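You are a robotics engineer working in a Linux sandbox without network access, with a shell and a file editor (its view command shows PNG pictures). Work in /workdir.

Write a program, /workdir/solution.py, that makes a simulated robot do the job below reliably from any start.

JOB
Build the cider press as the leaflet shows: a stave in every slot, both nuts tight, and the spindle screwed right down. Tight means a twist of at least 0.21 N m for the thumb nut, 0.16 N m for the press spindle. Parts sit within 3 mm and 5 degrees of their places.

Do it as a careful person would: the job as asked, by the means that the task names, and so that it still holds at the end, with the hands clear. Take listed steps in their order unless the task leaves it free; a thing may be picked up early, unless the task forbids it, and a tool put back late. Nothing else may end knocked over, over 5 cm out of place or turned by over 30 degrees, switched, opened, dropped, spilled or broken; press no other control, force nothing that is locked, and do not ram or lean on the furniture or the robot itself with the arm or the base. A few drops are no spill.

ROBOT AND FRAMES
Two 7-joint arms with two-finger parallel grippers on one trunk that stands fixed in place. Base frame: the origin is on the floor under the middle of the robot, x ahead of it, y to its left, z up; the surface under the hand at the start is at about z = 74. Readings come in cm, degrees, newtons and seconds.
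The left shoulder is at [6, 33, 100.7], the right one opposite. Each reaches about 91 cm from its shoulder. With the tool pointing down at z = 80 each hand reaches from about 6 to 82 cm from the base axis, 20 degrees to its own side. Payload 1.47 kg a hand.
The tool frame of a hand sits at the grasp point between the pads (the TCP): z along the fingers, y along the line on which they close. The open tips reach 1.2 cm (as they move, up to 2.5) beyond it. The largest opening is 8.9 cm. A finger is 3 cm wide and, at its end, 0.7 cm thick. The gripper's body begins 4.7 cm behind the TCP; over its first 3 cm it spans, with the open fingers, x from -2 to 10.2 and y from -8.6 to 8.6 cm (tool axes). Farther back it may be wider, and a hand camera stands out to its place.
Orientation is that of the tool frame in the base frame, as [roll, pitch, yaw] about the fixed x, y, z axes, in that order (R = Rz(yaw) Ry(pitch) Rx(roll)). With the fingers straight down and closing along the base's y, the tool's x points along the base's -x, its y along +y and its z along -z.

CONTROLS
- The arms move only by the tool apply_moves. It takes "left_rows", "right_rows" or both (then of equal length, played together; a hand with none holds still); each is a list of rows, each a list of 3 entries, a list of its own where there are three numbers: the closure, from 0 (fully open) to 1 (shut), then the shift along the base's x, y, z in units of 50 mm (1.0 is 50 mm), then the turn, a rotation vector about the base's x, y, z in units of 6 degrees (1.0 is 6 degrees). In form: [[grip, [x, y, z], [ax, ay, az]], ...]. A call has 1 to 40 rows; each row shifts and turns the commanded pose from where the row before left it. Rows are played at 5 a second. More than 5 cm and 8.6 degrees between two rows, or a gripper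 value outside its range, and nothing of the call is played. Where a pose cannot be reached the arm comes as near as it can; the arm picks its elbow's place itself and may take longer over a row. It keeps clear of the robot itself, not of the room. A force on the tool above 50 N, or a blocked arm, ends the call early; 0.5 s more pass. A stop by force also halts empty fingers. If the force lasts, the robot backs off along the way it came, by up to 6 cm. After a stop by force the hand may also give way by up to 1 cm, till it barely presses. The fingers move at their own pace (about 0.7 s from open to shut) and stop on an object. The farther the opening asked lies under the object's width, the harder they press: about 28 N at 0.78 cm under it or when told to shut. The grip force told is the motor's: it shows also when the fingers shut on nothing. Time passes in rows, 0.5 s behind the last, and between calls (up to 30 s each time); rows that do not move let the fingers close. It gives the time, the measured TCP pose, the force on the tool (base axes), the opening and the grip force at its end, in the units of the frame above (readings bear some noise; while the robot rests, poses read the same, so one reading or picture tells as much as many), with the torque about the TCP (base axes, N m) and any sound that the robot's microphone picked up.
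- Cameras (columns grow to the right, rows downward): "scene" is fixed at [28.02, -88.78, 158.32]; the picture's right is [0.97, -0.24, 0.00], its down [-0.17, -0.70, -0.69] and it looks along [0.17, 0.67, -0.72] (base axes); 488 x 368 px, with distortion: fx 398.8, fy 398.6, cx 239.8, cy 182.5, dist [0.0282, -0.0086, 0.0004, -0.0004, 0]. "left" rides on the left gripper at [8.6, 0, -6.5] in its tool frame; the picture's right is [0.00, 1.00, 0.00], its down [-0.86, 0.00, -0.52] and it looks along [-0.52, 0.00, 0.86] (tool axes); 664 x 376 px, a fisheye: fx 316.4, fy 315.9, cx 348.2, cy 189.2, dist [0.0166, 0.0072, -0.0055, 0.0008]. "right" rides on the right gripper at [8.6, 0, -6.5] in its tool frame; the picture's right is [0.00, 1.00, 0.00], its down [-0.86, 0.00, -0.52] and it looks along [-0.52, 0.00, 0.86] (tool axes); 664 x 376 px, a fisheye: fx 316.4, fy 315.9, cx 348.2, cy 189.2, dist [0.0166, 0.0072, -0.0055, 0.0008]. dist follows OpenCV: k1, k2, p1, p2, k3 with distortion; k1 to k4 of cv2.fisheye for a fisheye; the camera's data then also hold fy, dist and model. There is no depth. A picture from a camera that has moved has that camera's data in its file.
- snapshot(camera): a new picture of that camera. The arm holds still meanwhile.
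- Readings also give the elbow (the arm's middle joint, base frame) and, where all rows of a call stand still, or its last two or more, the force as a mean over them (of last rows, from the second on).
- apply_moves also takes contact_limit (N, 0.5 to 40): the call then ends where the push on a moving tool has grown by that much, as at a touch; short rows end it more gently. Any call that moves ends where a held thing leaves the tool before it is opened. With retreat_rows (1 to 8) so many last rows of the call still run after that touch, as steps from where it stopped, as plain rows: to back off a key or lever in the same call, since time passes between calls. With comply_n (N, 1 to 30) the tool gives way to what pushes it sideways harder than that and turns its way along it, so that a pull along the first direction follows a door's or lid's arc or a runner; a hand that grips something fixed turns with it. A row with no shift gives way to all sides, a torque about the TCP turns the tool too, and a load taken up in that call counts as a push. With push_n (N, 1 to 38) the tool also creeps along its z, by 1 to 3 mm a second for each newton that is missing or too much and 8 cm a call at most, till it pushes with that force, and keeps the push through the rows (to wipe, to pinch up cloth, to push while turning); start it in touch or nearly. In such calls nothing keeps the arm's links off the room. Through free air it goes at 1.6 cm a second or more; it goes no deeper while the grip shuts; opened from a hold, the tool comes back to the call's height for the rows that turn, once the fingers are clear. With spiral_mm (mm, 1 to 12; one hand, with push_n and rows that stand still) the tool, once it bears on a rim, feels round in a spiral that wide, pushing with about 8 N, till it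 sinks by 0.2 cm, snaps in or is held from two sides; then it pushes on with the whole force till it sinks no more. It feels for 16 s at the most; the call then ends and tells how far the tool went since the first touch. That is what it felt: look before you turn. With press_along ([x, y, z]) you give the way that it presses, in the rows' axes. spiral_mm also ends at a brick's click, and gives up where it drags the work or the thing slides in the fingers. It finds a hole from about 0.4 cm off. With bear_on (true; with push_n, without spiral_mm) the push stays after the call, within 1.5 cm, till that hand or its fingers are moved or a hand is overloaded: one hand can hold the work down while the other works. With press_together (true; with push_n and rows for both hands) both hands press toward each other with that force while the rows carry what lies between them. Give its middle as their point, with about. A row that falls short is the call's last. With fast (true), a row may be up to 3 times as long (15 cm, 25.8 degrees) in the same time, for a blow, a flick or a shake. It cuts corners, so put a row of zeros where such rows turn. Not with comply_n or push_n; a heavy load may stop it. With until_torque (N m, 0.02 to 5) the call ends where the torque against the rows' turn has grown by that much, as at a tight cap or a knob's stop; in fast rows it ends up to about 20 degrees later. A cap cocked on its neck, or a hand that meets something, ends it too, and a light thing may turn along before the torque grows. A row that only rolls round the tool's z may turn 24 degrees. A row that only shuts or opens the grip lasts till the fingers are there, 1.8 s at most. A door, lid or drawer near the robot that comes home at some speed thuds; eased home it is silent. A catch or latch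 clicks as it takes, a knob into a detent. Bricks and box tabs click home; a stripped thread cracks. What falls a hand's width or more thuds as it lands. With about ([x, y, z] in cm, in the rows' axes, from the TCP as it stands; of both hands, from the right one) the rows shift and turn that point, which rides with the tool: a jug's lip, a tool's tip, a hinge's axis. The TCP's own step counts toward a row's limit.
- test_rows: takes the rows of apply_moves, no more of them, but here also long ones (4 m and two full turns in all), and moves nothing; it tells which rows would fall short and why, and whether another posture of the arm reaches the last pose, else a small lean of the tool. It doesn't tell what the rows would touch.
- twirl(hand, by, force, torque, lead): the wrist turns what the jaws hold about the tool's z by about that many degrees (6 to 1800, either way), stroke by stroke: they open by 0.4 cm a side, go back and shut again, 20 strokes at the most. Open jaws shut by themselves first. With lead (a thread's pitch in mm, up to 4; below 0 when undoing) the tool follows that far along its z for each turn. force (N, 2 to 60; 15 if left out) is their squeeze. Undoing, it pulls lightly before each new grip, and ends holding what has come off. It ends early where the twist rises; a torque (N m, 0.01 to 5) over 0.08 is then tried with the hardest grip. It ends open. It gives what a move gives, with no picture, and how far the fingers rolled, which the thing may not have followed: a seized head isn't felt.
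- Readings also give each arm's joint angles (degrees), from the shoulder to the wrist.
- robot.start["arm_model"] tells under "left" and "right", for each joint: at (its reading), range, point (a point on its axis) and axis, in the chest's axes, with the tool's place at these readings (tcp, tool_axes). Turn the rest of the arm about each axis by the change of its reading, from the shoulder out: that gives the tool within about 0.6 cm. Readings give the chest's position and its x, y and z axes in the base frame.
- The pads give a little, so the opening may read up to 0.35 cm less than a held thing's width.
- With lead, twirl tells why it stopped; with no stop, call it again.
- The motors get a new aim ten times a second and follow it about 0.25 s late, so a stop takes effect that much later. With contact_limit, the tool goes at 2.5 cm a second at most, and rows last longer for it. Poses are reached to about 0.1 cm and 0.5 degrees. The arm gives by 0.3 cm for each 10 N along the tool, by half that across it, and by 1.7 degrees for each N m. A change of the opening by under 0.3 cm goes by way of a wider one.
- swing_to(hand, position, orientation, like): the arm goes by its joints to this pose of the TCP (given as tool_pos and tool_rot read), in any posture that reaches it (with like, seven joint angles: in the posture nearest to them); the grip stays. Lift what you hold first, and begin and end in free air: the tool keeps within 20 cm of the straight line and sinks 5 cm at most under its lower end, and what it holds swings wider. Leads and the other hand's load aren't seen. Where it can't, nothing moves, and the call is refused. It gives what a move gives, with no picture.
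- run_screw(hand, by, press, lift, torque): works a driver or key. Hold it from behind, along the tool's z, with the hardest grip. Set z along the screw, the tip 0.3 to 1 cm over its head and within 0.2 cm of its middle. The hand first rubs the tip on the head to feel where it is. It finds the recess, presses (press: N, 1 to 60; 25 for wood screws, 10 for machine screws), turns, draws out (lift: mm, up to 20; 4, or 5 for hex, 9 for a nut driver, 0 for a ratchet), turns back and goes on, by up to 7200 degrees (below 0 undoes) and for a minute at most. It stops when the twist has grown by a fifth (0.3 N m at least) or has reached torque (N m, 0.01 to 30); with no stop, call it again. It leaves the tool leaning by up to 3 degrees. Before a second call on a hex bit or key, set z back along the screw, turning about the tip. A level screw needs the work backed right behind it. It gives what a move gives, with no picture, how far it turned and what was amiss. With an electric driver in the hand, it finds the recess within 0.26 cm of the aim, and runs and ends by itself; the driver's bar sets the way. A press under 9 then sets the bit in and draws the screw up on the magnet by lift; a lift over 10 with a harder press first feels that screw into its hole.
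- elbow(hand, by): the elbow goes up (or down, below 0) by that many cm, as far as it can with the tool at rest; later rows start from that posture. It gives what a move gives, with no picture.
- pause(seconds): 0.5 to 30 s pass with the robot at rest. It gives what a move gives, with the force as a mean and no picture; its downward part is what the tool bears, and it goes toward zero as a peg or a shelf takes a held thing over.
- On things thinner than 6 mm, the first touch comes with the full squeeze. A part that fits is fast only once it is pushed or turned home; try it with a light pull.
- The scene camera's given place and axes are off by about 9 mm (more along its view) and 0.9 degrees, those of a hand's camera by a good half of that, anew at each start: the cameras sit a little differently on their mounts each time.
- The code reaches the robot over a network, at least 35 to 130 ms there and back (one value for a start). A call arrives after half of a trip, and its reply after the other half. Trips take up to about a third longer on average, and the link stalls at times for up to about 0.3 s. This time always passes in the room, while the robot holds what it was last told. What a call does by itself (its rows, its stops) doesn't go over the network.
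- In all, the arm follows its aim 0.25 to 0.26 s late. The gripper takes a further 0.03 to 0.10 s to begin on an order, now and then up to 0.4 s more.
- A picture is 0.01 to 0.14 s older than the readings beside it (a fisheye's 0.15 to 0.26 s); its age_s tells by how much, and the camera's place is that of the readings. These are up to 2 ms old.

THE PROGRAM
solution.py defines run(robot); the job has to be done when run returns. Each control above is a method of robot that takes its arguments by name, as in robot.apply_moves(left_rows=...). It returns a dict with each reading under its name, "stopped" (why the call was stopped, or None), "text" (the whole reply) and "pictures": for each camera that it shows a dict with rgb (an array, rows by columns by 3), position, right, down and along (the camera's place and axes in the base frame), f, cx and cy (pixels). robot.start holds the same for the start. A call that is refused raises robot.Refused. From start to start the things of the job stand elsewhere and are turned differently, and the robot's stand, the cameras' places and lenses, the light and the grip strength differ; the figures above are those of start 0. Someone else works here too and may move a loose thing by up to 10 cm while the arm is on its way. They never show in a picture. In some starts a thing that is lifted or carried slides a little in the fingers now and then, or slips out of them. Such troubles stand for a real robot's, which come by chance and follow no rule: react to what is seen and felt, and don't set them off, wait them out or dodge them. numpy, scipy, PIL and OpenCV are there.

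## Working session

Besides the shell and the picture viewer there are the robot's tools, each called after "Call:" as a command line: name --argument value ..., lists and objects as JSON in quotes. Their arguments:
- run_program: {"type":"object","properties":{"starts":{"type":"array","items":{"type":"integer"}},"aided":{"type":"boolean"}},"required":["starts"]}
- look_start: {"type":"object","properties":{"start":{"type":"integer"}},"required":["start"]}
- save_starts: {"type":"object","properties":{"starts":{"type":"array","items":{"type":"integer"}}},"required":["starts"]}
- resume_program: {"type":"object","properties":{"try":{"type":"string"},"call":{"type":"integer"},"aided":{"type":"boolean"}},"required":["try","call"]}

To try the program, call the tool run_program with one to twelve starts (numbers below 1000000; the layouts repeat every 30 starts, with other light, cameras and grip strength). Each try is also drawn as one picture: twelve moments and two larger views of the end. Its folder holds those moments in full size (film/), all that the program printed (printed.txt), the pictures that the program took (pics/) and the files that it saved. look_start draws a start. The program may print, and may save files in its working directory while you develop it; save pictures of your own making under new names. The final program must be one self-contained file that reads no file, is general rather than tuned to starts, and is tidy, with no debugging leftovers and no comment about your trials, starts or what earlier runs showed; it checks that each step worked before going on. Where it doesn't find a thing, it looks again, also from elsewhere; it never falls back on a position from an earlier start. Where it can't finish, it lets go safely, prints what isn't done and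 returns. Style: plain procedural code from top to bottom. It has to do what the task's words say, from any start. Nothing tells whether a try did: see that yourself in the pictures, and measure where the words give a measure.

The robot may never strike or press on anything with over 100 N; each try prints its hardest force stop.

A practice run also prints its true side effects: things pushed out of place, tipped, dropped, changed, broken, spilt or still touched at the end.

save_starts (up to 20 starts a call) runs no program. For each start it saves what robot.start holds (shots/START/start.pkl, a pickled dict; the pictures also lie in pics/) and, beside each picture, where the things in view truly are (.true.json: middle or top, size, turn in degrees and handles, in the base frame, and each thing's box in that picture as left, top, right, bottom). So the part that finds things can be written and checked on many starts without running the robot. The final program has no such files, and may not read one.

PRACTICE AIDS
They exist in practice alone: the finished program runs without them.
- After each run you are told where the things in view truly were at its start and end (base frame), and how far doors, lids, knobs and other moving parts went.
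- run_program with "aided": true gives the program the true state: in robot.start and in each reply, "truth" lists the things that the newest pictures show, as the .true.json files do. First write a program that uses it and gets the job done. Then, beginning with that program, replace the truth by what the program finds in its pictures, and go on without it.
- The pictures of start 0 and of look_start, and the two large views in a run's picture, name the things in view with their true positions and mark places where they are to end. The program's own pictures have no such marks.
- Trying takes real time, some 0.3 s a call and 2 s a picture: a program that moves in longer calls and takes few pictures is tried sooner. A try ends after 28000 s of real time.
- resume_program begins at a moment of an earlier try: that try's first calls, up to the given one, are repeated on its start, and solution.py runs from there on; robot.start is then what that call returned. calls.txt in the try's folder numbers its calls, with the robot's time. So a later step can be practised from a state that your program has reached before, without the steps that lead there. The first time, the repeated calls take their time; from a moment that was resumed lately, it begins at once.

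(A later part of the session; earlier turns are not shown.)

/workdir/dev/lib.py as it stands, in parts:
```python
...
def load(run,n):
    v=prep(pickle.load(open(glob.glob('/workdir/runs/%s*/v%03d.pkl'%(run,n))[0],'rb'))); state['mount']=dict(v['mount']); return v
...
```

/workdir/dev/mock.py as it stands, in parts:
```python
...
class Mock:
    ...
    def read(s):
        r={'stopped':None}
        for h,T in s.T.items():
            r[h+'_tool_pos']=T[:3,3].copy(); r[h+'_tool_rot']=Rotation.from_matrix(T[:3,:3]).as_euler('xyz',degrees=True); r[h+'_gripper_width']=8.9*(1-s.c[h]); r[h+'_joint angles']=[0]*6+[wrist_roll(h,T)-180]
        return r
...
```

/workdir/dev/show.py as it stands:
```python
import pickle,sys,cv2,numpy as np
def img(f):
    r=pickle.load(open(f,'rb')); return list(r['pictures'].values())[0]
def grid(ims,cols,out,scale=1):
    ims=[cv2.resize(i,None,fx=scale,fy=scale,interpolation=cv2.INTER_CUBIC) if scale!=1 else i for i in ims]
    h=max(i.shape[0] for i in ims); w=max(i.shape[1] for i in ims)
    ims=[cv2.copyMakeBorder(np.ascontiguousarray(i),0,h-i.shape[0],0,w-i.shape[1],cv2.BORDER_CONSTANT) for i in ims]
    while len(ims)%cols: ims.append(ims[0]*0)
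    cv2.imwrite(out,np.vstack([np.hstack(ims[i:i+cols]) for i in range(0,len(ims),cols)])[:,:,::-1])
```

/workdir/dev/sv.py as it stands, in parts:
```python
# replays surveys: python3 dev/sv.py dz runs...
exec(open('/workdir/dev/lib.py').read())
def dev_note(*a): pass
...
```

Call:
run_program --starts '[303,304,305,307,308,310,311,317,320,322,326,328]' --aided false

```text
start 303: the program ran to its end; ended at 1824 s after 729 calls; force stops 0; side effects: none; picture: runs/032_start303/film.png
truly, at the start (base frame, cm): oak stave middle [33.7, 12.9, 79.8], turned -65.0 degrees; oak stave middle [35.3, 9.3, 79.8], turned -65.0 degrees; oak stave middle [37.0, 5.7, 79.8], turned -65.0 degrees; oak stave middle [38.9, 15.4, 79.8], turned -65.0 degrees; oak stave middle [40.6, 11.7, 79.8], turned -65.0 degrees; oak stave middle [42.3, 8.1, 79.8], turned -65.0 degrees; oak stave middle [35.2, -28.2, 79.8], turned -121.0 degrees; oak stave middle [33.2, -31.6, 79.8], turned -121.0 degrees; oak stave middle [31.1, -35.1, 79.8], turned -121.0 degrees; oak stave middle [40.2, -31.1, 79.8], turned -121.0 degrees; oak stave middle [38.2, -34.6, 79.8], turned -121.0 degrees; oak stave middle [36.1, -38.0, 79.8], turned -121.0 degrees; pressing plate middle [62.5, -23.1, 77.0], turned 105.0 degrees; spacer block middle [37.8, -58.4, 75.5], turned 91.0 degrees; iron thrust block middle [33.2, -48.4, 75.6], turned -178.0 degrees; basket hoop middle [61.3, 7.5, 75.0], turned 59.0 degrees
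truly, at the end (base frame, cm): oak stave middle [48.5, -4.0, 81.8], turned 0.0 degrees; oak stave middle [51.5, -15.2, 81.8], turned -150.0 degrees; oak stave middle [53.7, -7.0, 81.8], turned 120.0 degrees; oak stave middle [45.5, -4.8, 81.8], turned -150.0 degrees; oak stave middle [51.5, -4.8, 81.8], turned 150.0 degrees; oak stave middle [54.5, -10.0, 81.8], turned -90.0 degrees; oak stave middle [48.5, -16.0, 81.8], turned 0.0 degrees; oak stave middle [43.3, -13.0, 81.8], turned -60.0 degrees; oak stave middle [42.5, -10.0, 81.8], turned -90.0 degrees; oak stave middle [45.5, -15.2, 81.8], turned 150.0 degrees; oak stave middle [53.7, -13.0, 81.8], turned -120.0 degrees; oak stave middle [43.3, -7.0, 81.8], turned 60.0 degrees; pressing plate middle [48.5, -10.0, 81.8], turned 121.0 degrees; spacer block middle [48.6, -9.9, 81.7], turned 166.0 degrees; iron thrust block middle [48.6, -10.0, 84.8], turned -117.0 degrees; basket hoop middle [48.6, -9.8, 86.6], turned 27.0 degrees
Trying again, as the spindle is not where it was.
The press is built.

start 304: the program ran to its end; ended at 1623 s after 617 calls; force stops 0; side effects: none; picture: runs/032_start304/film.png
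truly, at the start (base frame, cm): oak stave middle [41.8, 16.8, 79.8], turned -86.0 degrees; oak stave middle [42.1, 12.9, 79.8], turned -86.0 degrees; oak stave middle [42.3, 8.9, 79.8], turned -86.0 degrees; oak stave middle [47.6, 17.2, 79.8], turned -86.0 degrees; oak stave middle [47.8, 13.2, 79.8], turned -86.0 degrees; oak stave middle [48.1, 9.2, 79.8], turned -86.0 degrees; oak stave middle [55.2, -22.4, 79.8], turned -87.0 degrees; oak stave middle [55.4, -26.4, 79.8], turned -87.0 degrees; oak stave middle [55.6, -30.4, 79.8], turned -87.0 degrees; oak stave middle [61.0, -22.1, 79.8], turned -87.0 degrees; oak stave middle [61.2, -26.1, 79.8], turned -87.0 degrees; oak stave middle [61.4, -30.1, 79.8], turned -87.0 degrees; pressing plate middle [44.0, -37.6, 77.0], turned -14.0 degrees; spacer block middle [58.4, -43.6, 75.5], turned 89.0 degrees; iron thrust block middle [46.6, -55.1, 75.6], turned -175.0 degrees; basket hoop middle [66.2, 15.4, 75.0], turned -69.0 degrees
truly, at the end (base frame, cm): oak stave middle [53.3, -2.0, 81.8], turned -120.0 degrees; oak stave middle [58.5, 1.0, 81.8], turned 180.0 degrees; oak stave middle [61.5, 0.2, 81.8], turned 150.0 degrees; oak stave middle [55.5, 0.2, 81.8], turned -150.0 degrees; oak stave middle [63.7, -2.0, 81.8], turned 120.0 degrees; oak stave middle [64.5, -5.0, 81.8], turned -90.0 degrees; oak stave middle [52.5, -5.0, 81.8], turned -90.0 degrees; oak stave middle [61.5, -10.2, 81.8], turned 30.0 degrees; oak stave middle [55.5, -10.2, 81.8], turned -30.0 degrees; oak stave middle [58.5, -11.0, 81.8], turned -180.0 degrees; oak stave middle [63.7, -8.0, 81.8], turned 60.0 degrees; oak stave middle [53.3, -8.0, 81.8], turned -60.0 degrees; pressing plate middle [58.4, -5.0, 81.8], turned 17.0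 degrees; spacer block middle [58.4, -5.0, 81.7], turned 135.0 degrees; iron thrust block middle [58.4, -4.9, 84.8], turned -115.0 degrees; basket hoop middle [58.6, -5.0, 86.6], turned -98.0 degrees
The press is built.

start 305: the program ran to its end; ended at 1685 s after 641 calls; force stops 0; side effects: none; picture: runs/032_start305/film.png
truly, at the start (base frame, cm): oak stave middle [41.6, 18.6, 79.8], turned -110.0 degrees; oak stave middle [40.2, 14.8, 79.8], turned -110.0 degrees; oak stave middle [38.9, 11.0, 79.8], turned -110.0 degrees; oak stave middle [47.0, 16.6, 79.8], turned -110.0 degrees; oak stave middle [45.7, 12.9, 79.8], turned -110.0 degrees; oak stave middle [44.3, 9.1, 79.8], turned -110.0 degrees; oak stave middle [40.7, -29.9, 79.8], turned -91.0 degrees; oak stave middle [40.6, -33.9, 79.8], turned -91.0 degrees; oak stave middle [40.6, -37.9, 79.8], turned -91.0 degrees; oak stave middle [46.5, -30.0, 79.8], turned -91.0 degrees; oak stave middle [46.4, -34.0, 79.8], turned -91.0 degrees; oak stave middle [46.4, -38.0, 79.8], turned -91.0 degrees; pressing plate middle [38.4, -18.2, 77.0], turned 12.0 degrees; spacer block middle [43.1, -45.4, 75.5], turned 153.0 degrees; iron thrust block middle [68.6, -56.4, 75.6], turned -149.0 degrees; basket hoop middle [69.0, 7.7, 75.0], turned 103.0 degrees
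truly, at the end (base frame, cm): oak stave middle [48.3, -7.0, 81.8], turned -120.0 degrees; oak stave middle [53.5, -4.0, 81.8], turned -180.0 degrees; oak stave middle [56.5, -4.8, 81.8], turned 150.0 degrees; oak stave middle [58.7, -7.0, 81.8], turned 120.0 degrees; oak stave middle [59.5, -10.0, 81.8], turned -90.0 degrees; oak stave middle [56.5, -15.2, 81.8], turned -150.0 degrees; oak stave middle [53.5, -16.0, 81.8], turned 0.0 degrees; oak stave middle [47.5, -10.0, 81.8], turned 90.0 degrees; oak stave middle [58.7, -13.0, 81.8], turned -120.0 degrees; oak stave middle [50.5, -15.2, 81.8], turned 150.0 degrees; oak stave middle [48.3, -13.0, 81.8], turned 120.0 degrees; pressing plate middle [53.5, -10.0, 81.8], turned 27.0 degrees; spacer block middle [53.6, -10.1, 81.7], turned -117.0 degrees; iron thrust block middle [53.5, -10.0, 84.8], turned -104.0 degrees; basket hoop middle [53.5, -9.9, 86.5], turned 13.0 degrees; cross beam middle [53.5, -10.1, 90.3], turned -90.0 degrees
Trying again, as the spindle is not where it was.
The press is built.

start 307: the program ran to its end; ended at 1798 s after 689 calls; force stops 0; side effects: none; picture: runs/032_start307/film.png
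truly, at the start (base frame, cm): oak stave middle [31.5, 31.2, 79.8], turned -65.0 degrees; oak stave middle [33.1, 27.6, 79.8], turned -65.0 degrees; oak stave middle [34.8, 23.9, 79.8], turned -65.0 degrees; oak stave middle [36.7, 33.6, 79.8], turned -65.0 degrees; oak stave middle [38.4, 30.0, 79.8], turned -65.0 degrees; oak stave middle [40.1, 26.4, 79.8], turned -65.0 degrees; oak stave middle [36.5, -7.1, 79.8], turned -90.0 degrees; oak stave middle [36.5, -11.1, 79.8], turned -90.0 degrees; oak stave middle [36.5, -15.1, 79.8], turned -90.0 degrees; oak stave middle [42.3, -7.2, 79.8], turned -90.0 degrees; oak stave middle [42.3, -11.2, 79.8], turned -90.0 degrees; oak stave middle [42.3, -15.2, 79.8], turned -90.0 degrees; pressing plate middle [51.1, -47.3, 77.0], turned -35.0 degrees; spacer block middle [45.2, -33.9, 75.5], turned -70.0 degrees; iron thrust block middle [28.6, -6.7, 75.6], turned 163.0 degrees; basket hoop middle [55.8, 25.2, 75.0], turned -88.0 degrees
truly, at the end (base frame, cm): oak stave middle [45.5, -0.2, 81.8], turned 150.0 degrees; oak stave middle [51.5, 10.2, 81.8], turned 150.0 degrees; oak stave middle [53.7, 8.0, 81.8], turned 120.0 degrees; oak stave middle [43.3, 8.0, 81.8], turned -120.0 degrees; oak stave middle [43.3, 2.0, 81.8], turned 120.0 degrees; oak stave middle [45.5, 10.2, 81.8], turned -150.0 degrees; oak stave middle [54.5, 5.0, 81.8], turned -90.0 degrees; oak stave middle [51.5, -0.2, 81.8], turned -150.0 degrees; oak stave middle [48.5, 11.0, 81.8], turned 0.0 degrees; oak stave middle [42.5, 5.0, 81.8], turned 90.0 degrees; oak stave middle [48.5, -1.0, 81.8], turned 180.0 degrees; oak stave middle [53.7, 2.0, 81.8], turned -120.0 degrees; pressing plate middle [48.4, 5.0, 81.8], turned 16.0 degrees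; spacer block middle [48.4, 4.9, 81.7], turned -22.0 degrees; iron thrust block middle [48.5, 5.0, 84.8], turned 88.0 degrees; basket hoop middle [48.6, 4.9, 86.5], turned -145.0 degrees
Trying again, as the plate has slipped out of the fingers.
Trying again, as the hoop has slipped out of the fingers.
The press is built.

start 308: the program ran to its end; ended at 2051 s after 798 calls; force stops 0; side effects: none; picture: runs/032_start308/film.png
truly, at the start (base frame, cm): oak stave middle [50.5, 20.9, 79.8], turned -122.0 degrees; oak stave middle [48.4, 17.5, 79.8], turned -122.0 degrees; oak stave middle [46.3, 14.1, 79.8], turned -122.0 degrees; oak stave middle [55.5, 17.9, 79.8], turned -122.0 degrees; oak stave middle [53.4, 14.5, 79.8], turned -122.0 degrees; oak stave middle [51.2, 11.1, 79.8], turned -122.0 degrees; oak stave middle [44.7, -23.3, 79.8], turned -91.0 degrees; oak stave middle [44.6, -27.3, 79.8], turned -91.0 degrees; oak stave middle [44.6, -31.3, 79.8], turned -91.0 degrees; oak stave middle [50.5, -23.4, 79.8], turned -91.0 degrees; oak stave middle [50.4, -27.4, 79.8], turned -91.0 degrees; oak stave middle [50.4, -31.4, 79.8], turned -91.0 degrees; pressing plate middle [65.0, -31.9, 77.0], turned -117.0 degrees; spacer block middle [51.6, -48.7, 75.5], turned -156.0 degrees; iron thrust block middle [62.1, -59.0, 75.6], turned 40.0 degrees; basket hoop middle [69.3, 9.6, 75.0], turned -92.0 degrees
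truly, at the end (base frame, cm): oak stave middle [57.5, -10.0, 81.8], turned 90.0 degrees; oak stave middle [58.3, -7.0, 81.8], turned 60.0 degrees; oak stave middle [63.5, -4.0, 81.8], turned 180.0 degrees; oak stave middle [60.5, -4.8, 81.8], turned 30.0 degrees; oak stave middle [66.5, -4.8, 81.8], turned 150.0 degrees; oak stave middle [68.7, -7.0, 81.8], turned 120.0 degrees; oak stave middle [66.5, -15.2, 81.8], turned -150.0 degrees; oak stave middle [60.5, -15.2, 81.8], turned -30.0 degrees; oak stave middle [54.9, -21.2, 74.5], turned -153.0 degrees; oak stave middle [69.5, -10.0, 81.8], turned 90.0 degrees; oak stave middle [68.7, -13.0, 81.8], turned -120.0 degrees; oak stave middle [63.5, -16.0, 81.8], turned 180.0 degrees; pressing plate middle [63.5, -10.0, 81.8], turned -102.0 degrees; spacer block middle [63.5, -9.9, 81.7], turned -111.0 degrees; iron thrust block middle [63.5, -10.0, 84.8], turned 82.0 degrees; basket hoop middle [63.5, -10.0, 86.5], turned -61.0 degrees
Trying again, as the thrust block has slipped out of the fingers.
Trying again, as the thrust block has slipped out of the fingers.
Trying again, as the thrust block has slipped out of the fingers.
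The press is built.

start 310: the program ran to its end; ended at 1649 s after 626 calls; force stops 0; side effects: none; picture: runs/032_start310/film.png
truly, at the start (base frame, cm): oak stave middle [56.6, 35.1, 79.8], turned -117.0 degrees; oak stave middle [54.8, 31.5, 79.8], turned -117.0 degrees; oak stave middle [53.0, 27.9, 79.8], turned -117.0 degrees; oak stave middle [61.8, 32.5, 79.8], turned -117.0 degrees; oak stave middle [60.0, 28.9, 79.8], turned -117.0 degrees; oak stave middle [58.2, 25.3, 79.8], turned -117.0 degrees; oak stave middle [52.7, -8.7, 79.8], turned -114.0 degrees; oak stave middle [51.0, -12.3, 79.8], turned -114.0 degrees; oak stave middle [49.4, -16.0, 79.8], turned -114.0 degrees; oak stave middle [58.0, -11.0, 79.8], turned -114.0 degrees; oak stave middle [56.4, -14.7, 79.8], turned -114.0 degrees; oak stave middle [54.8, -18.3, 79.8], turned -114.0 degrees; pressing plate middle [79.2, 9.6, 77.0], turned 106.0 degrees; spacer block middle [80.4, -3.5, 75.5], turned -155.0 degrees; iron thrust block middle [61.8, -31.7, 75.6], turned 149.0 degrees; basket hoop middle [78.3, 26.5, 75.0], turned 93.0 degrees
truly, at the end (base frame, cm): oak stave middle [58.3, 8.0, 81.8], turned 60.0 degrees; oak stave middle [60.5, 10.2, 81.8], turned 30.0 degrees; oak stave middle [63.5, 11.0, 81.8], turned 180.0 degrees; oak stave middle [69.5, 5.0, 81.8], turned -90.0 degrees; oak stave middle [66.5, 10.1, 81.8], turned 150.0 degrees; oak stave middle [68.7, 8.0, 81.8], turned 120.0 degrees; oak stave middle [68.7, 2.0, 81.8], turned -120.0 degrees; oak stave middle [66.5, -0.2, 81.8], turned -150.0 degrees; oak stave middle [60.5, -0.2, 81.8], turned -30.0 degrees; oak stave middle [57.5, 5.0, 81.8], turned 90.0 degrees; oak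 stave middle [58.3, 2.0, 81.8], turned 120.0 degrees; oak stave middle [63.5, -1.0, 81.8], turned -180.0 degrees; pressing plate middle [63.5, 5.1, 81.8], turned 91.0 degrees; spacer block middle [63.5, 5.1, 81.7], turned 159.0 degrees; iron thrust block middle [63.6, 5.0, 84.8], turned 179.0 degrees; basket hoop middle [63.5, 4.9, 86.5], turned 124.0 degrees
The press is built.

start 311: the program ran to its end; ended at 1643 s after 620 calls; force stops 0; side effects: none; picture: runs/032_start311/film.png
truly, at the start (base frame, cm): oak stave middle [38.2, 35.8, 79.8], turned -95.0 degrees; oak stave middle [37.8, 31.8, 79.8], turned -95.0 degrees; oak stave middle [37.5, 27.8, 79.8], turned -95.0 degrees; oak stave middle [43.9, 35.3, 79.8], turned -95.0 degrees; oak stave middle [43.6, 31.4, 79.8], turned -95.0 degrees; oak stave middle [43.3, 27.4, 79.8], turned -95.0 degrees; oak stave middle [34.9, -10.5, 79.8], turned -91.0 degrees; oak stave middle [34.8, -14.5, 79.8], turned -91.0 degrees; oak stave middle [34.8, -18.5, 79.8], turned -91.0 degrees; oak stave middle [40.7, -10.6, 79.8], turned -91.0 degrees; oak stave middle [40.6, -14.6, 79.8], turned -91.0 degrees; oak stave middle [40.6, -18.5, 79.8], turned -91.0 degrees; pressing plate middle [39.1, 0.1, 77.0], turned -18.0 degrees; spacer block middle [55.6, -34.7, 75.5], turned 90.0 degrees; iron thrust block middle [42.3, -34.6, 75.6], turned -96.0 degrees; basket hoop middle [65.2, 29.6, 75.0], turned -79.0 degrees
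truly, at the end (base frame, cm): oak stave middle [47.5, 5.0, 81.8], turned 90.0 degrees; oak stave middle [48.3, 8.0, 81.8], turned 60.0 degrees; oak stave middle [53.5, 11.0, 81.8], turned 180.0 degrees; oak stave middle [50.5, 10.2, 81.8], turned 30.0 degrees; oak stave middle [56.5, 10.2, 81.8], turned 150.0 degrees; oak stave middle [58.7, 8.0, 81.8], turned -60.0 degrees; oak stave middle [56.5, -0.2, 81.8], turned 30.0 degrees; oak stave middle [53.5, -1.0, 81.8], turned 0.0 degrees; oak stave middle [48.3, 2.0, 81.8], turned -60.0 degrees; oak stave middle [59.5, 5.0, 81.8], turned -90.0 degrees; oak stave middle [58.7, 2.0, 81.8], turned -120.0 degrees; oak stave middle [50.5, -0.2, 81.8], turned -30.0 degrees; pressing plate middle [53.5, 4.9, 81.8], turned -3.0 degrees; spacer block middle [53.5, 4.9, 81.7], turned 136.0 degrees; iron thrust block middle [53.5, 5.0, 84.8], turned -50.0 degrees; basket hoop middle [53.6, 5.0, 86.5], turned -108.0 degrees
The press is built.

start 317: the program ran to its end; ended at 1637 s after 642 calls; force stops 0; side effects: none; picture: runs/032_start317/film.png
truly, at the start (base frame, cm): oak stave middle [45.5, 13.0, 79.8], turned -92.0 degrees; oak stave middle [45.3, 9.0, 79.8], turned -92.0 degrees; oak stave middle [45.1, 5.0, 79.8], turned -92.0 degrees; oak stave middle [51.3, 12.7, 79.8], turned -92.0 degrees; oak stave middle [51.1, 8.7, 79.8], turned -92.0 degrees; oak stave middle [50.9, 4.7, 79.8], turned -92.0 degrees; oak stave middle [36.0, -29.4, 79.8], turned -58.0 degrees; oak stave middle [38.1, -32.8, 79.8], turned -58.0 degrees; oak stave middle [40.3, -36.2, 79.8], turned -58.0 degrees; oak stave middle [40.9, -26.3, 79.8], turned -58.0 degrees; oak stave middle [43.1, -29.7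, 79.8], turned -58.0 degrees; oak stave middle [45.2, -33.1, 79.8], turned -58.0 degrees; pressing plate middle [74.0, -38.9, 77.0], turned 20.0 degrees; spacer block middle [80.2, -51.5, 75.5], turned -26.0 degrees; iron thrust block middle [53.2, -61.9, 75.6], turned -79.0 degrees; basket hoop middle [65.0, 4.7, 75.0], turned 24.0 degrees
truly, at the end (base frame, cm): oak stave middle [48.3, -12.0, 81.8], turned -120.0 degrees; oak stave middle [53.5, -9.0, 81.8], turned 180.0 degrees; oak stave middle [58.7, -12.0, 81.8], turned 120.0 degrees; oak stave middle [50.5, -9.7, 81.8], turned -150.0 degrees; oak stave middle [56.5, -9.8, 81.8], turned 150.0 degrees; oak stave middle [59.5, -15.0, 81.8], turned -90.0 degrees; oak stave middle [47.5, -15.0, 81.8], turned 90.0 degrees; oak stave middle [50.5, -20.2, 81.8], turned 150.0 degrees; oak stave middle [48.3, -18.0, 81.8], turned 120.0 degrees; oak stave middle [53.5, -21.0, 81.8], turned 0.0 degrees; oak stave middle [58.6, -18.0, 81.8], turned 60.0 degrees; oak stave middle [56.5, -20.2, 81.8], turned 30.0 degrees; pressing plate middle [53.5, -15.0, 81.8], turned 36.0 degrees; spacer block middle [53.6, -15.1, 81.7], turned -146.0 degrees; iron thrust block middle [53.6, -15.0, 84.8], turned -34.0 degrees; basket hoop middle [53.4, -14.9, 86.5], turned -5.0 degrees
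Trying again, as the nut is not where it was.
The press is built.

start 320: the program ran to its end; ended at 1684 s after 649 calls; force stops 0; side effects: none; picture: runs/032_start320/film.png
truly, at the start (base frame, cm): oak stave middle [54.3, 22.6, 79.8], turned -93.0 degrees; oak stave middle [54.1, 18.6, 79.8], turned -93.0 degrees; oak stave middle [53.9, 14.6, 79.8], turned -93.0 degrees; oak stave middle [60.1, 22.3, 79.8], turned -93.0 degrees; oak stave middle [59.9, 18.3, 79.8], turned -93.0 degrees; oak stave middle [59.7, 14.3, 79.8], turned -93.0 degrees; oak stave middle [53.0, -28.7, 79.8], turned -85.0 degrees; oak stave middle [53.4, -32.7, 79.8], turned -85.0 degrees; oak stave middle [53.7, -36.6, 79.8], turned -85.0 degrees; oak stave middle [58.8, -28.1, 79.8], turned -85.0 degrees; oak stave middle [59.1, -32.1, 79.8], turned -85.0 degrees; oak stave middle [59.5, -36.1, 79.8], turned -85.0 degrees; pressing plate middle [79.1, -14.1, 77.0], turned -92.0 degrees; spacer block middle [44.8, -27.4, 75.5], turned -53.0 degrees; iron thrust block middle [88.2, -46.0, 75.6], turned -74.0 degrees; basket hoop middle [76.7, 13.8, 75.0], turned -86.0 degrees
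truly, at the end (base frame, cm): oak stave middle [58.3, -2.0, 81.8], turned -120.0 degrees; oak stave middle [60.5, 0.2, 81.8], turned -150.0 degrees; oak stave middle [68.7, -8.0, 81.8], turned -120.0 degrees; oak stave middle [68.7, -2.0, 81.8], turned -60.0 degrees; oak stave middle [66.5, 0.2, 81.8], turned 150.0 degrees; oak stave middle [63.5, -11.0, 81.8], turned 0.0 degrees; oak stave middle [60.5, -10.2, 81.8], turned 150.0 degrees; oak stave middle [57.5, -5.0, 81.8], turned 90.0 degrees; oak stave middle [69.5, -5.0, 81.8], turned 90.0 degrees; oak stave middle [66.5, -10.2, 81.8], turned 30.0 degrees; oak stave middle [58.3, -8.0, 81.8], turned 120.0 degrees; pressing plate middle [63.6, -5.0, 81.8], turned -78.0 degrees; spacer block middle [63.7, -5.0, 81.7], turned -52.0 degrees; iron thrust block middle [63.7, -5.0, 84.8], turned -74.0 degrees; basket hoop middle [63.5, -5.1, 86.5], turned -56.0 degrees; cross beam middle [63.5, -5.1, 90.3], turned -90.0 degrees
Trying again, as the plate is not where it was.
The press is built.

start 322: the program ran to its end; ended at 1666 s after 651 calls; force stops 0; side effects: none; picture: runs/032_start322/film.png
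truly, at the start (base frame, cm): oak stave middle [52.5, 14.3, 79.8], turned -85.0 degrees; oak stave middle [52.8, 10.4, 79.8], turned -85.0 degrees; oak stave middle [53.2, 6.4, 79.8], turned -85.0 degrees; oak stave middle [58.2, 14.9, 79.8], turned -85.0 degrees; oak stave middle [58.6, 10.9, 79.8], turned -85.0 degrees; oak stave middle [58.9, 6.9, 79.8], turned -85.0 degrees; oak stave middle [47.9, -21.7, 79.8], turned -103.0 degrees; oak stave middle [47.0, -25.6, 79.8], turned -103.0 degrees; oak stave middle [46.1, -29.5, 79.8], turned -103.0 degrees; oak stave middle [53.5, -23.0, 79.8], turned -103.0 degrees; oak stave middle [52.6, -26.9, 79.8], turned -103.0 degrees; oak stave middle [51.8, -30.8, 79.8], turned -103.0 degrees; pressing plate middle [76.7, -29.2, 77.0], turned 91.0 degrees; spacer block middle [52.6, -41.4, 75.5], turned 21.0 degrees; iron thrust block middle [65.5, -19.3, 75.6], turned -144.0 degrees; basket hoop middle [52.9, 37.4, 75.0], turned 163.0 degrees
truly, at the end (base frame, cm): oak stave middle [66.5, 0.2, 81.8], turned -30.0 degrees; oak stave middle [68.7, -2.0, 81.8], turned -60.0 degrees; oak stave middle [68.6, -8.0, 81.8], turned -120.0 degrees; oak stave middle [60.5, 0.2, 81.8], turned -150.0 degrees; oak stave middle [57.5, -5.0, 81.8], turned -90.0 degrees; oak stave middle [66.5, -10.2, 81.8], turned -150.0 degrees; oak stave middle [60.5, -10.2, 81.8], turned -30.0 degrees; oak stave middle [58.3, -2.0, 81.8], turned -120.0 degrees; oak stave middle [69.5, -5.0, 81.8], turned 90.0 degrees; oak stave middle [63.5, -11.0, 81.8], turned 0.0 degrees; oak stave middle [58.3, -8.0, 81.8], turned -60.0 degrees; pressing plate middle [63.6, -4.9, 81.8], turned 121.0 degrees; spacer block middle [63.6, -5.0, 81.7],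 turned 5.0 degrees; iron thrust block middle [63.6, -5.0, 84.8], turned -144.0 degrees; basket hoop middle [63.5, -5.1, 86.5], turned 102.0 degrees; cross beam middle [63.5, -5.1, 90.3], turned -90.0 degrees
Trying again, as the nut is not where it was.
The press is built.

start 326: the program ran to its end; ended at 1774 s after 693 calls; force stops 0; side effects: none; picture: runs/032_start326/film.png
truly, at the start (base frame, cm): oak stave middle [42.4, 26.1, 79.8], turned -126.0 degrees; oak stave middle [40.0, 22.9, 79.8], turned -126.0 degrees; oak stave middle [37.7, 19.6, 79.8], turned -126.0 degrees; oak stave middle [47.1, 22.7, 79.8], turned -126.0 degrees; oak stave middle [44.7, 19.5, 79.8], turned -126.0 degrees; oak stave middle [42.4, 16.2, 79.8], turned -126.0 degrees; oak stave middle [47.6, -18.0, 79.8], turned -85.0 degrees; oak stave middle [47.9, -22.0, 79.8], turned -85.0 degrees; oak stave middle [48.3, -26.0, 79.8], turned -85.0 degrees; oak stave middle [53.4, -17.5, 79.8], turned -85.0 degrees; oak stave middle [53.7, -21.5, 79.8], turned -85.0 degrees; oak stave middle [54.0, -25.5, 79.8], turned -85.0 degrees; pressing plate middle [64.8, 0.6, 77.0], turned -150.0 degrees; spacer block middle [49.2, -38.2, 75.5], turned 35.0 degrees; iron thrust block middle [63.4, -14.4, 75.6], turned 28.0 degrees; basket hoop middle [69.7, 23.1, 75.0], turned -87.0 degrees
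truly, at the end (base frame, cm): oak stave middle [47.5, 0.0, 81.8], turned 90.0 degrees; oak stave middle [48.3, 3.0, 81.8], turned 60.0 degrees; oak stave middle [53.5, 6.0, 81.8], turned -180.0 degrees; oak stave middle [56.5, 5.2, 81.8], turned 150.0 degrees; oak stave middle [58.7, 3.0, 81.8], turned 120.0 degrees; oak stave middle [59.5, 0.0, 81.8], turned -90.0 degrees; oak stave middle [58.7, -3.0, 81.8], turned -120.0 degrees; oak stave middle [48.3, -3.0, 81.8], turned -60.0 degrees; oak stave middle [53.5, -6.0, 81.8], turned 180.0 degrees; oak stave middle [56.5, -5.2, 81.8], turned 30.0 degrees; oak stave middle [50.5, -5.2, 81.8], turned -30.0 degrees; pressing plate middle [53.4, -0.1, 81.8], turned -7.0 degrees; spacer block middle [53.5, 0.0, 81.7], turned 93.0 degrees; iron thrust block middle [53.5, -0.1, 84.8], turned 60.0 degrees; basket hoop middle [53.6, 0.0, 86.5], turned -118.0 degrees; cross beam middle [53.5, 0.0, 90.3], turned -90.0 degrees
Trying again, as the spacer is not where it was.
The press is built.

start 328: the program ran to its end; ended at 1801 s after 709 calls; force stops 0; side effects: none; picture: runs/032_start328/film.png
truly, at the start (base frame, cm): oak stave middle [45.8, 21.7, 79.8], turned -101.0 degrees; oak stave middle [45.0, 17.8, 79.8], turned -101.0 degrees; oak stave middle [44.3, 13.9, 79.8], turned -101.0 degrees; oak stave middle [51.5, 20.6, 79.8], turned -101.0 degrees; oak stave middle [50.7, 16.7, 79.8], turned -101.0 degrees; oak stave middle [49.9, 12.8, 79.8], turned -101.0 degrees; oak stave middle [39.7, -8.0, 79.8], turned -88.0 degrees; oak stave middle [39.9, -12.0, 79.8], turned -88.0 degrees; oak stave middle [40.0, -16.0, 79.8], turned -88.0 degrees; oak stave middle [45.5, -7.8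, 79.8], turned -88.0 degrees; oak stave middle [45.7, -11.8, 79.8], turned -88.0 degrees; oak stave middle [45.8, -15.8, 79.8], turned -88.0 degrees; pressing plate middle [71.7, 2.9, 77.0], turned -173.0 degrees; spacer block middle [85.2, -35.9, 75.5], turned 25.0 degrees; iron thrust block middle [46.6, -26.5, 75.6], turned -128.0 degrees; basket hoop middle [68.4, 23.7, 75.0], turned -87.0 degrees
truly, at the end (base frame, cm): oak stave middle [52.5, 0.0, 81.8], turned -90.0 degrees; oak stave middle [55.5, 5.2, 81.8], turned -150.0 degrees; oak stave middle [61.5, 5.2, 81.8], turned -30.0 degrees; oak stave middle [58.5, 6.0, 81.8], turned 0.0 degrees; oak stave middle [63.7, 3.0, 81.8], turned -60.0 degrees; oak stave middle [58.5, -6.0, 81.8], turned -180.0 degrees; oak stave middle [55.5, -5.2, 81.8], turned -30.0 degrees; oak stave middle [53.3, -3.0, 81.8], turned -60.0 degrees; oak stave middle [53.3, 3.0, 81.8], turned -120.0 degrees; oak stave middle [64.5, 0.0, 81.8], turned -90.0 degrees; oak stave middle [63.7, -3.0, 81.8], turned -120.0 degrees; oak stave middle [61.5, -5.3, 81.8], turned -150.0 degrees; pressing plate middle [58.6, -0.1, 81.8], turned 125.0 degrees; spacer block middle [58.7, 0.0, 81.7], turned 22.0 degrees; iron thrust block middle [58.6, 0.0, 84.8], turned -128.0 degrees; basket hoop middle [58.5, -0.1, 86.5], turned -118.0 degrees
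The press is built.
```

```bash
cd /workdir; grep -E "PLAN|check|slid |MISHAP|locate" runs/032_start308/log.txt | cut -c1-170 | sed -n '8,80p'
```

```text
[157 331s] locate thrust block 0.88 [ 63.97 -26.73  76.12] tilt 141.4
[157 331s] PLAN thrust block right 4.5 3.75 1.6 lead 0.0 leans [3, 54] [  49.     35.16   75.86 -104.09  -37.89 -104.09]
[173 394s] check thrust block 0.37 [ 0.03  0.   -0.    0.    0.   -0.  ]
[194 431s] locate thrust block 0.86 [49.95 35.96 75.83] tilt 84.9
[194 431s] PLAN thrust block left 6.5 3.75 1.6 lead 1.7 leans [28, 57] [ 63.5   -9.98  83.25   0.     0.   164.97]
[201 460s] MISHAP the thrust block has slipped out of the fingers
[219 483s] locate thrust block 0.86 [50.12 35.78 75.84] tilt 86.8
[219 483s] PLAN thrust block left 9.6 3.75 1.6 lead 1.7 leans [30, 57] [ 63.5   -9.98  83.25   0.     0.   164.97]
[227 516s] MISHAP the thrust block has slipped out of the fingers
[245 540s] locate thrust block 0.82 [56.12 37.65 75.89] tilt 90.3
[261 572s] locate thrust block 0.84 [56.08 37.63 75.88] tilt 90.1
[261 572s] PLAN thrust block left 5.9 3.75 1.6 lead 1.7 leans [54, 36] [63.5  -9.98 83.25  0.    0.   -0.03]
[276 621s] check thrust block 0.84 [-0.06 -0.09  0.    0.    0.    0.  ]
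[276 621s] PLAN stave right 1.9 1.0 1.6 lead 1.8 leans [10, 10] [ 69.5  -10.    77.     0.     0.    89.97]
[299 669s] check stave 0.78 [-0.1   0.02  0.    0.    0.   -0.4 ]
[299 669s] PLAN stave right 4.2 1.0 1.6 lead 1.8 leans [10, 10] [ 68.69  -7.    77.     0.     0.   119.97]
[319 710s] check stave 0.72 [-0.09  0.01  0.    0.    0.    0.2 ]
[319 710s] PLAN stave right 1.9 1.0 1.6 lead 1.8 leans [0, 0] [  68.69  -13.     77.     -0.     -0.   -120.03]
[341 754s] check stave 0.66 [ 0.07  0.02  0.    0.    0.   -0.91]
[341 754s] PLAN stave right 2.6 1.0 1.6 lead 1.8 leans [10, 10] [ 66.5   -4.8   77.     0.     0.   149.97]
[361 795s] check stave 0.69 [-0.06  0.01  0.    0.    0.   -0.6 ]
[361 795s] PLAN stave right 1.5 1.0 1.6 lead 1.8 leans [0, 0] [  66.49  -15.2    77.     -0.     -0.   -150.03]
[381 836s] check stave 0.84 [ 0.03 -0.03  0.    0.    0.    0.23]
[381 836s] PLAN stave right 5.4 1.0 1.6 lead 1.8 leans [36, 36] [ 63.5   -4.    77.     0.     0.   179.97]
[403 876s] check stave 0.75 [-0.03  0.01  0.    0.    0.   -0.11]
[403 876s] PLAN stave right 5.3 1.0 1.6 lead 1.8 leans [36, 36] [ 63.49 -16.    77.     0.     0.   179.97]
[426 925s] check stave 0.93 [-0.   -0.02  0.    0.    0.   -0.26]
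[426 925s] PLAN stave left 2.5 1.0 1.6 lead 1.8 leans [10, 10] [60.5  -4.8  77.    0.    0.   29.97]
[450 977s] check stave 1.0 [-0.1   0.03  0.    0.    0.   -0.21]
[450 977s] PLAN stave right 2.2 1.0 1.6 lead 1.8 leans [0, 0] [ 60.49 -15.19  77.     0.     0.   -30.03]
[473 1028s] check stave 0.97 [-0.11 -0.01  0.    0.    0.    0.24]
[473 1028s] PLAN stave right 2.1 1.0 1.6 lead 1.8 leans [0, 0] [58.3  -7.   77.    0.    0.   59.97]
[495 1071s] check stave 0.91 [-0.06  0.03  0.    0.    0.   -0.01]
[495 1071s] PLAN stave right 1.6 1.0 1.6 lead 1.8 leans [0, 0] [ 58.3  -13.    77.     0.     0.   -60.03]
[514 1120s] slid -0.52 0.49
[521 1132s] check stave 0.47 [-0.13 -0.01  0.    0.    0.    0.39]
[521 1132s] PLAN stave left 3.8 1.0 1.6 lead 1.8 leans [0, 0] [ 57.5  -10.    77.     0.     0.    89.97]
[544 1180s] check stave 0.88 [ 0.   -0.03  0.    0.    0.   -0.75]
[544 1180s] PLAN hoop left 0.5 1.81 1.6 lead 1.05 leans [0, 0] [  63.5   -10.     85.55   -0.     -0.   -150.03]
[567 1227s] check hoop 0.79 [ 0.02 -0.03  0.    0.    0.    0.  ]
[567 1227s] PLAN beam left 5.3 3.6 5.300000000000001 lead 0.0 leans [36, 36] [ 72.  22.  74.   0.   0. 180.]
[586 1260s] check beam 0.82 [-0.3  -0.01  0.    0.    0.    0.08]
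[604 1285s] locate beam 0.94 [72.42 22.02 75.1 ] tilt 0.2
[604 1285s] PLAN beam left 2.4 3.6 1.6 lead 3.6 leans [20, 20] [ 63.5  -10.    89.     0.     0.    89.97]
[619 1339s] check beam 0.91 [ 0.08 -0.09  0.    0.    0.    0.01]
[619 1339s] PLAN nut left 1.2 2.9 1.6 lead 0.6 leans [0, 0] [ 63.5    0.4   92.     0.     0.   149.97]
[638 1376s] check nut 0.85 [-0.08 -0.    0.    0.    0.    0.  ]
[679 1584s] PLAN nut left 3.6 2.9 1.6 lead 0.6 leans [28, 28] [ 63.49 -20.4   92.     0.     0.   134.97]
[699 1623s] check nut 0.85 [ 0.04 -0.03  0.    0.    0.    0.  ]
[743 1846s] PLAN spindle right 2.7 4.86 1.6 lead 3.4 leans [20, 20] [ 63.5  -10.    88.25   0.     0.   179.97]
[763 1885s] check spindle 0.92 [-0.1  -0.06  0.    0.    0.   -0.28]
```

```bash
cd /workdir; cat dev/ends.py; python3 dev/ends.py 032; ls runs/032_start308 | grep -v '^v'
```

```text
import sys,glob,pickle,cv2,numpy as np
sys.path.insert(0,'/workdir/dev'); from show import grid
ims=[]
for d in sorted(glob.glob('/workdir/runs/%s_start*'%sys.argv[1])):
    v=pickle.load(open(sorted(glob.glob(d+'/v*.pkl'))[-1],'rb')); im=v['rgb'][0:300,120:580].copy(); cv2.putText(im,d.split('start')[1],(3,16),0,.6,(255,255,0),2); ims.append(im)
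grid(ims,4,'/tmp/a.png')
calls.txt
film
film.png
log.txt
pics
printed.txt
solution.py
world.pkl
```

```bash
cd /workdir; awk '/^\[495 /,/^\[52[3-9] /' runs/032_start308/log.txt | cut -c1-220
```

```text
[495 1071s] picture 88
[495 1071s] check stave 0.91 [-0.06  0.03  0.    0.    0.   -0.01]
[495 1071s] PLAN stave right 1.6 1.0 1.6 lead 1.8 leans [0, 0] [ 58.3  -13.    77.     0.     0.   -60.03]
[499 1081s] joints right [20.4, -13.4, -17.1, 138.5, -4.8, 54.4, -82.3]
[500 1081s] picture 89
[500 1081s]   candidate 0.94 [ 47.52 -27.37  74.    -0.    -0.   -91.02]
[500 1081s]   candidate 0.95 [ 47.52 -27.37  74.    -0.    -0.   -91.02]
[500 1081s] sight rack 0.01 [ 47.52 -27.37  74.    -0.    -0.   -91.02]
[503 1087s] picture 90
[503 1087s]   candidate 0.9 [ 47.54 -27.36  74.    -0.    -0.   -90.98]
[503 1087s]   candidate 0.91 [ 47.54 -27.36  74.    -0.    -0.   -90.98]
[503 1087s] sight rack 0.02 [ 47.54 -27.36  74.    -0.    -0.   -90.98]
[503 1087s] grip error [-0.09  0.04 -0.05 -0.   -0.   -0.18]
[504 1089s] gripped 1.0 24.0 [0.3, 0.2, 0.4]
[507 1099s] joints right [19.2, 16.8, 2.0, 93.5, -0.4, 69.7, -98.8]
[509 1101s] stopped 
[509 1101s]    ease 1.0 [0.04 0.1  7.  ] [ 0.19 -0.12  0.13]
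[511 1116s] stopped 
[511 1116s] slide 1.72 [-0.7, 0.0, 0.0] [-0.01, 0.03, 0.02]
[512 1118s] stopped 
[512 1118s] pushed 1.65 [-0.8, 0.4, 0.9] stopped in row 8 (right hand): the force on the tool changed by as much as was asked; the commanded pose now lies on the row's line, as far along as the tool got
[514 1120s] picture 91
[514 1120s] slid -0.52 0.49
[517 1123s]    ease 0 [-0.03 -0.03 -0.  ] [0.04 0.14 0.13]
[518 1129s] slide -0.5 [-1.2, -0.2, 0.2] [-0.09, 0.08, -0.06]
[521 1132s] picture 92
[521 1132s] check stave 0.47 [-0.13 -0.01  0.    0.    0.    0.39]
[521 1132s] PLAN stave left 3.8 1.0 1.6 lead 1.8 leans [0, 0] [ 57.5  -10.    77.     0.     0.    89.97]
[521 1132s] park right [18.1, 21.0, 3.2, 101.3, -1.4, 57.8, -98.1]
[524 1140s] joints right [-5.7, 15.8, -24.6, 73.2, 6.3, 92.2, -4.4]
```

View /tmp/a.png

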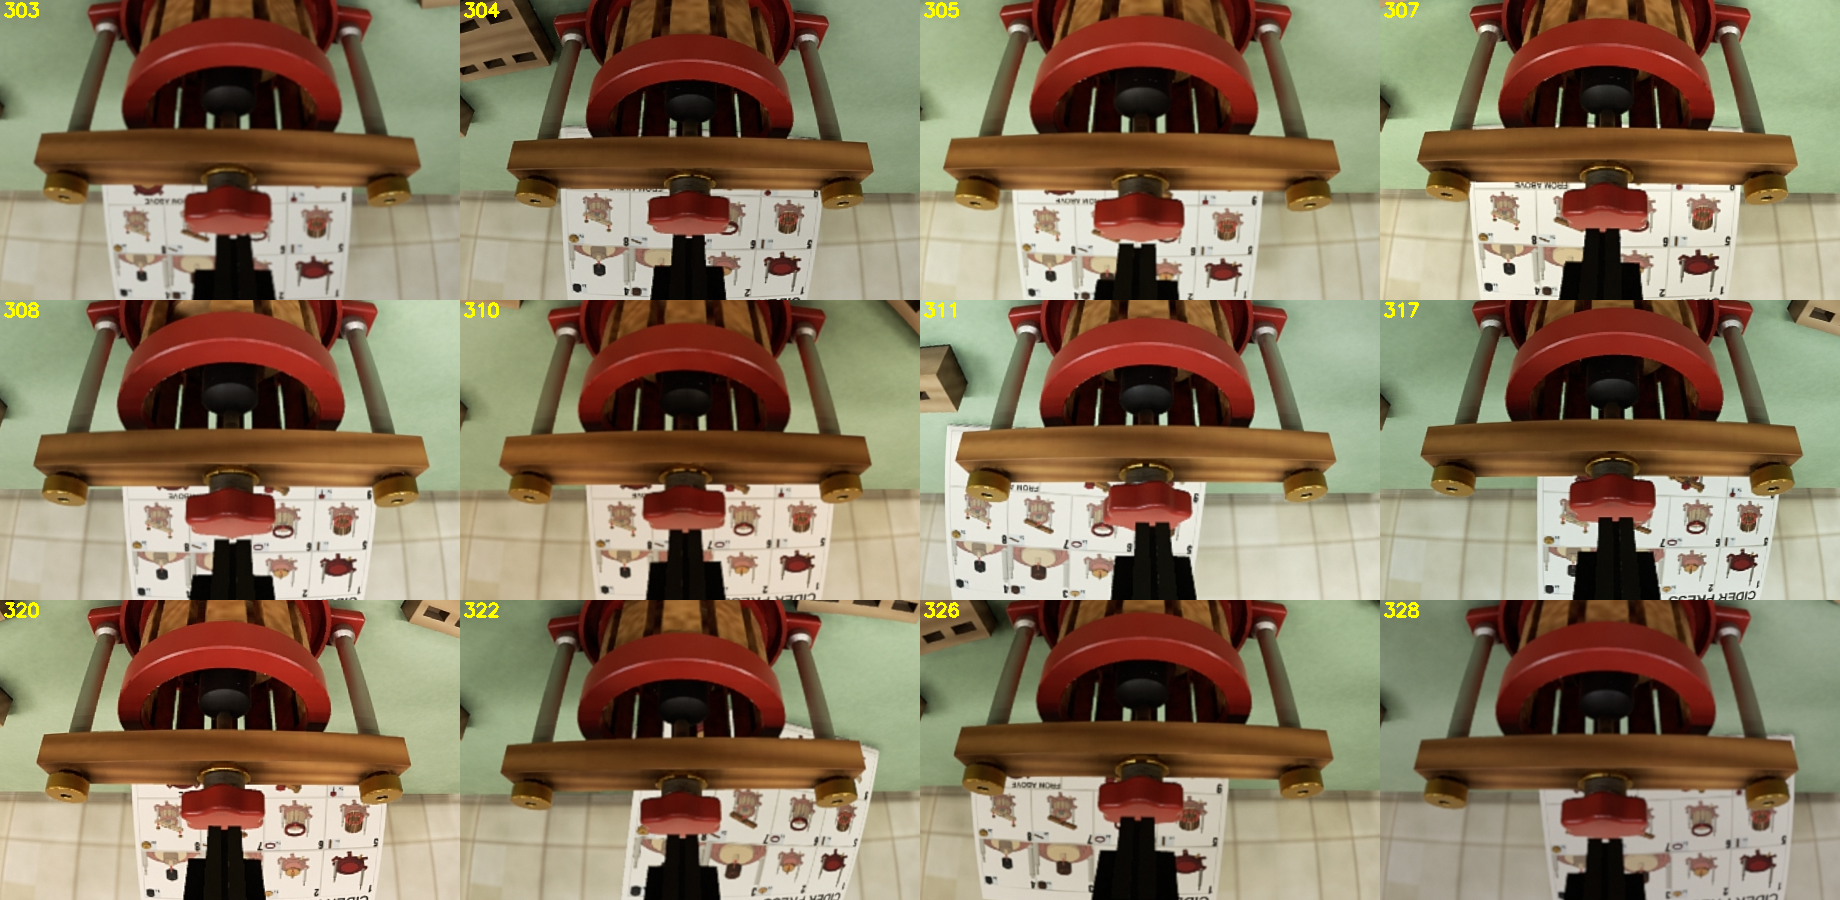

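```bash
cd /workdir; python3 - <<'E'
exec(open('/workdir/dev/lib.py').read())
ims=[]
for n in (88,90,91,92,95,96):
    v=load('032_start308',n); im=v['rgb'].copy(); cv2.putText(im,str(n),(3,16),0,.6,(255,255,0),2); ims.append(im)
grid(ims,2,'/tmp/a.png')
E
sed -n '505,522p' runs/032_start308/calls.txt | cut -c1-260
```

```text
505 1090.8 s apply_moves
506 1097.2 s apply_moves
507 1098.6 s apply_moves
508 1099.4 s apply_moves
509 1100.6 s apply_moves
510 1109.2 s apply_moves
511 1116.0 s apply_moves
512 1118.3 s apply_moves
513 1119.5 s apply_moves
514 1119.5 s snapshot
515 1121.4 s apply_moves
516 1122.4 s apply_moves
517 1123.4 s apply_moves
518 1128.8 s apply_moves
519 1130.2 s apply_moves
520 1132.2 s apply_moves
521 1132.3 s snapshot
522 1133.8 s apply_moves
```

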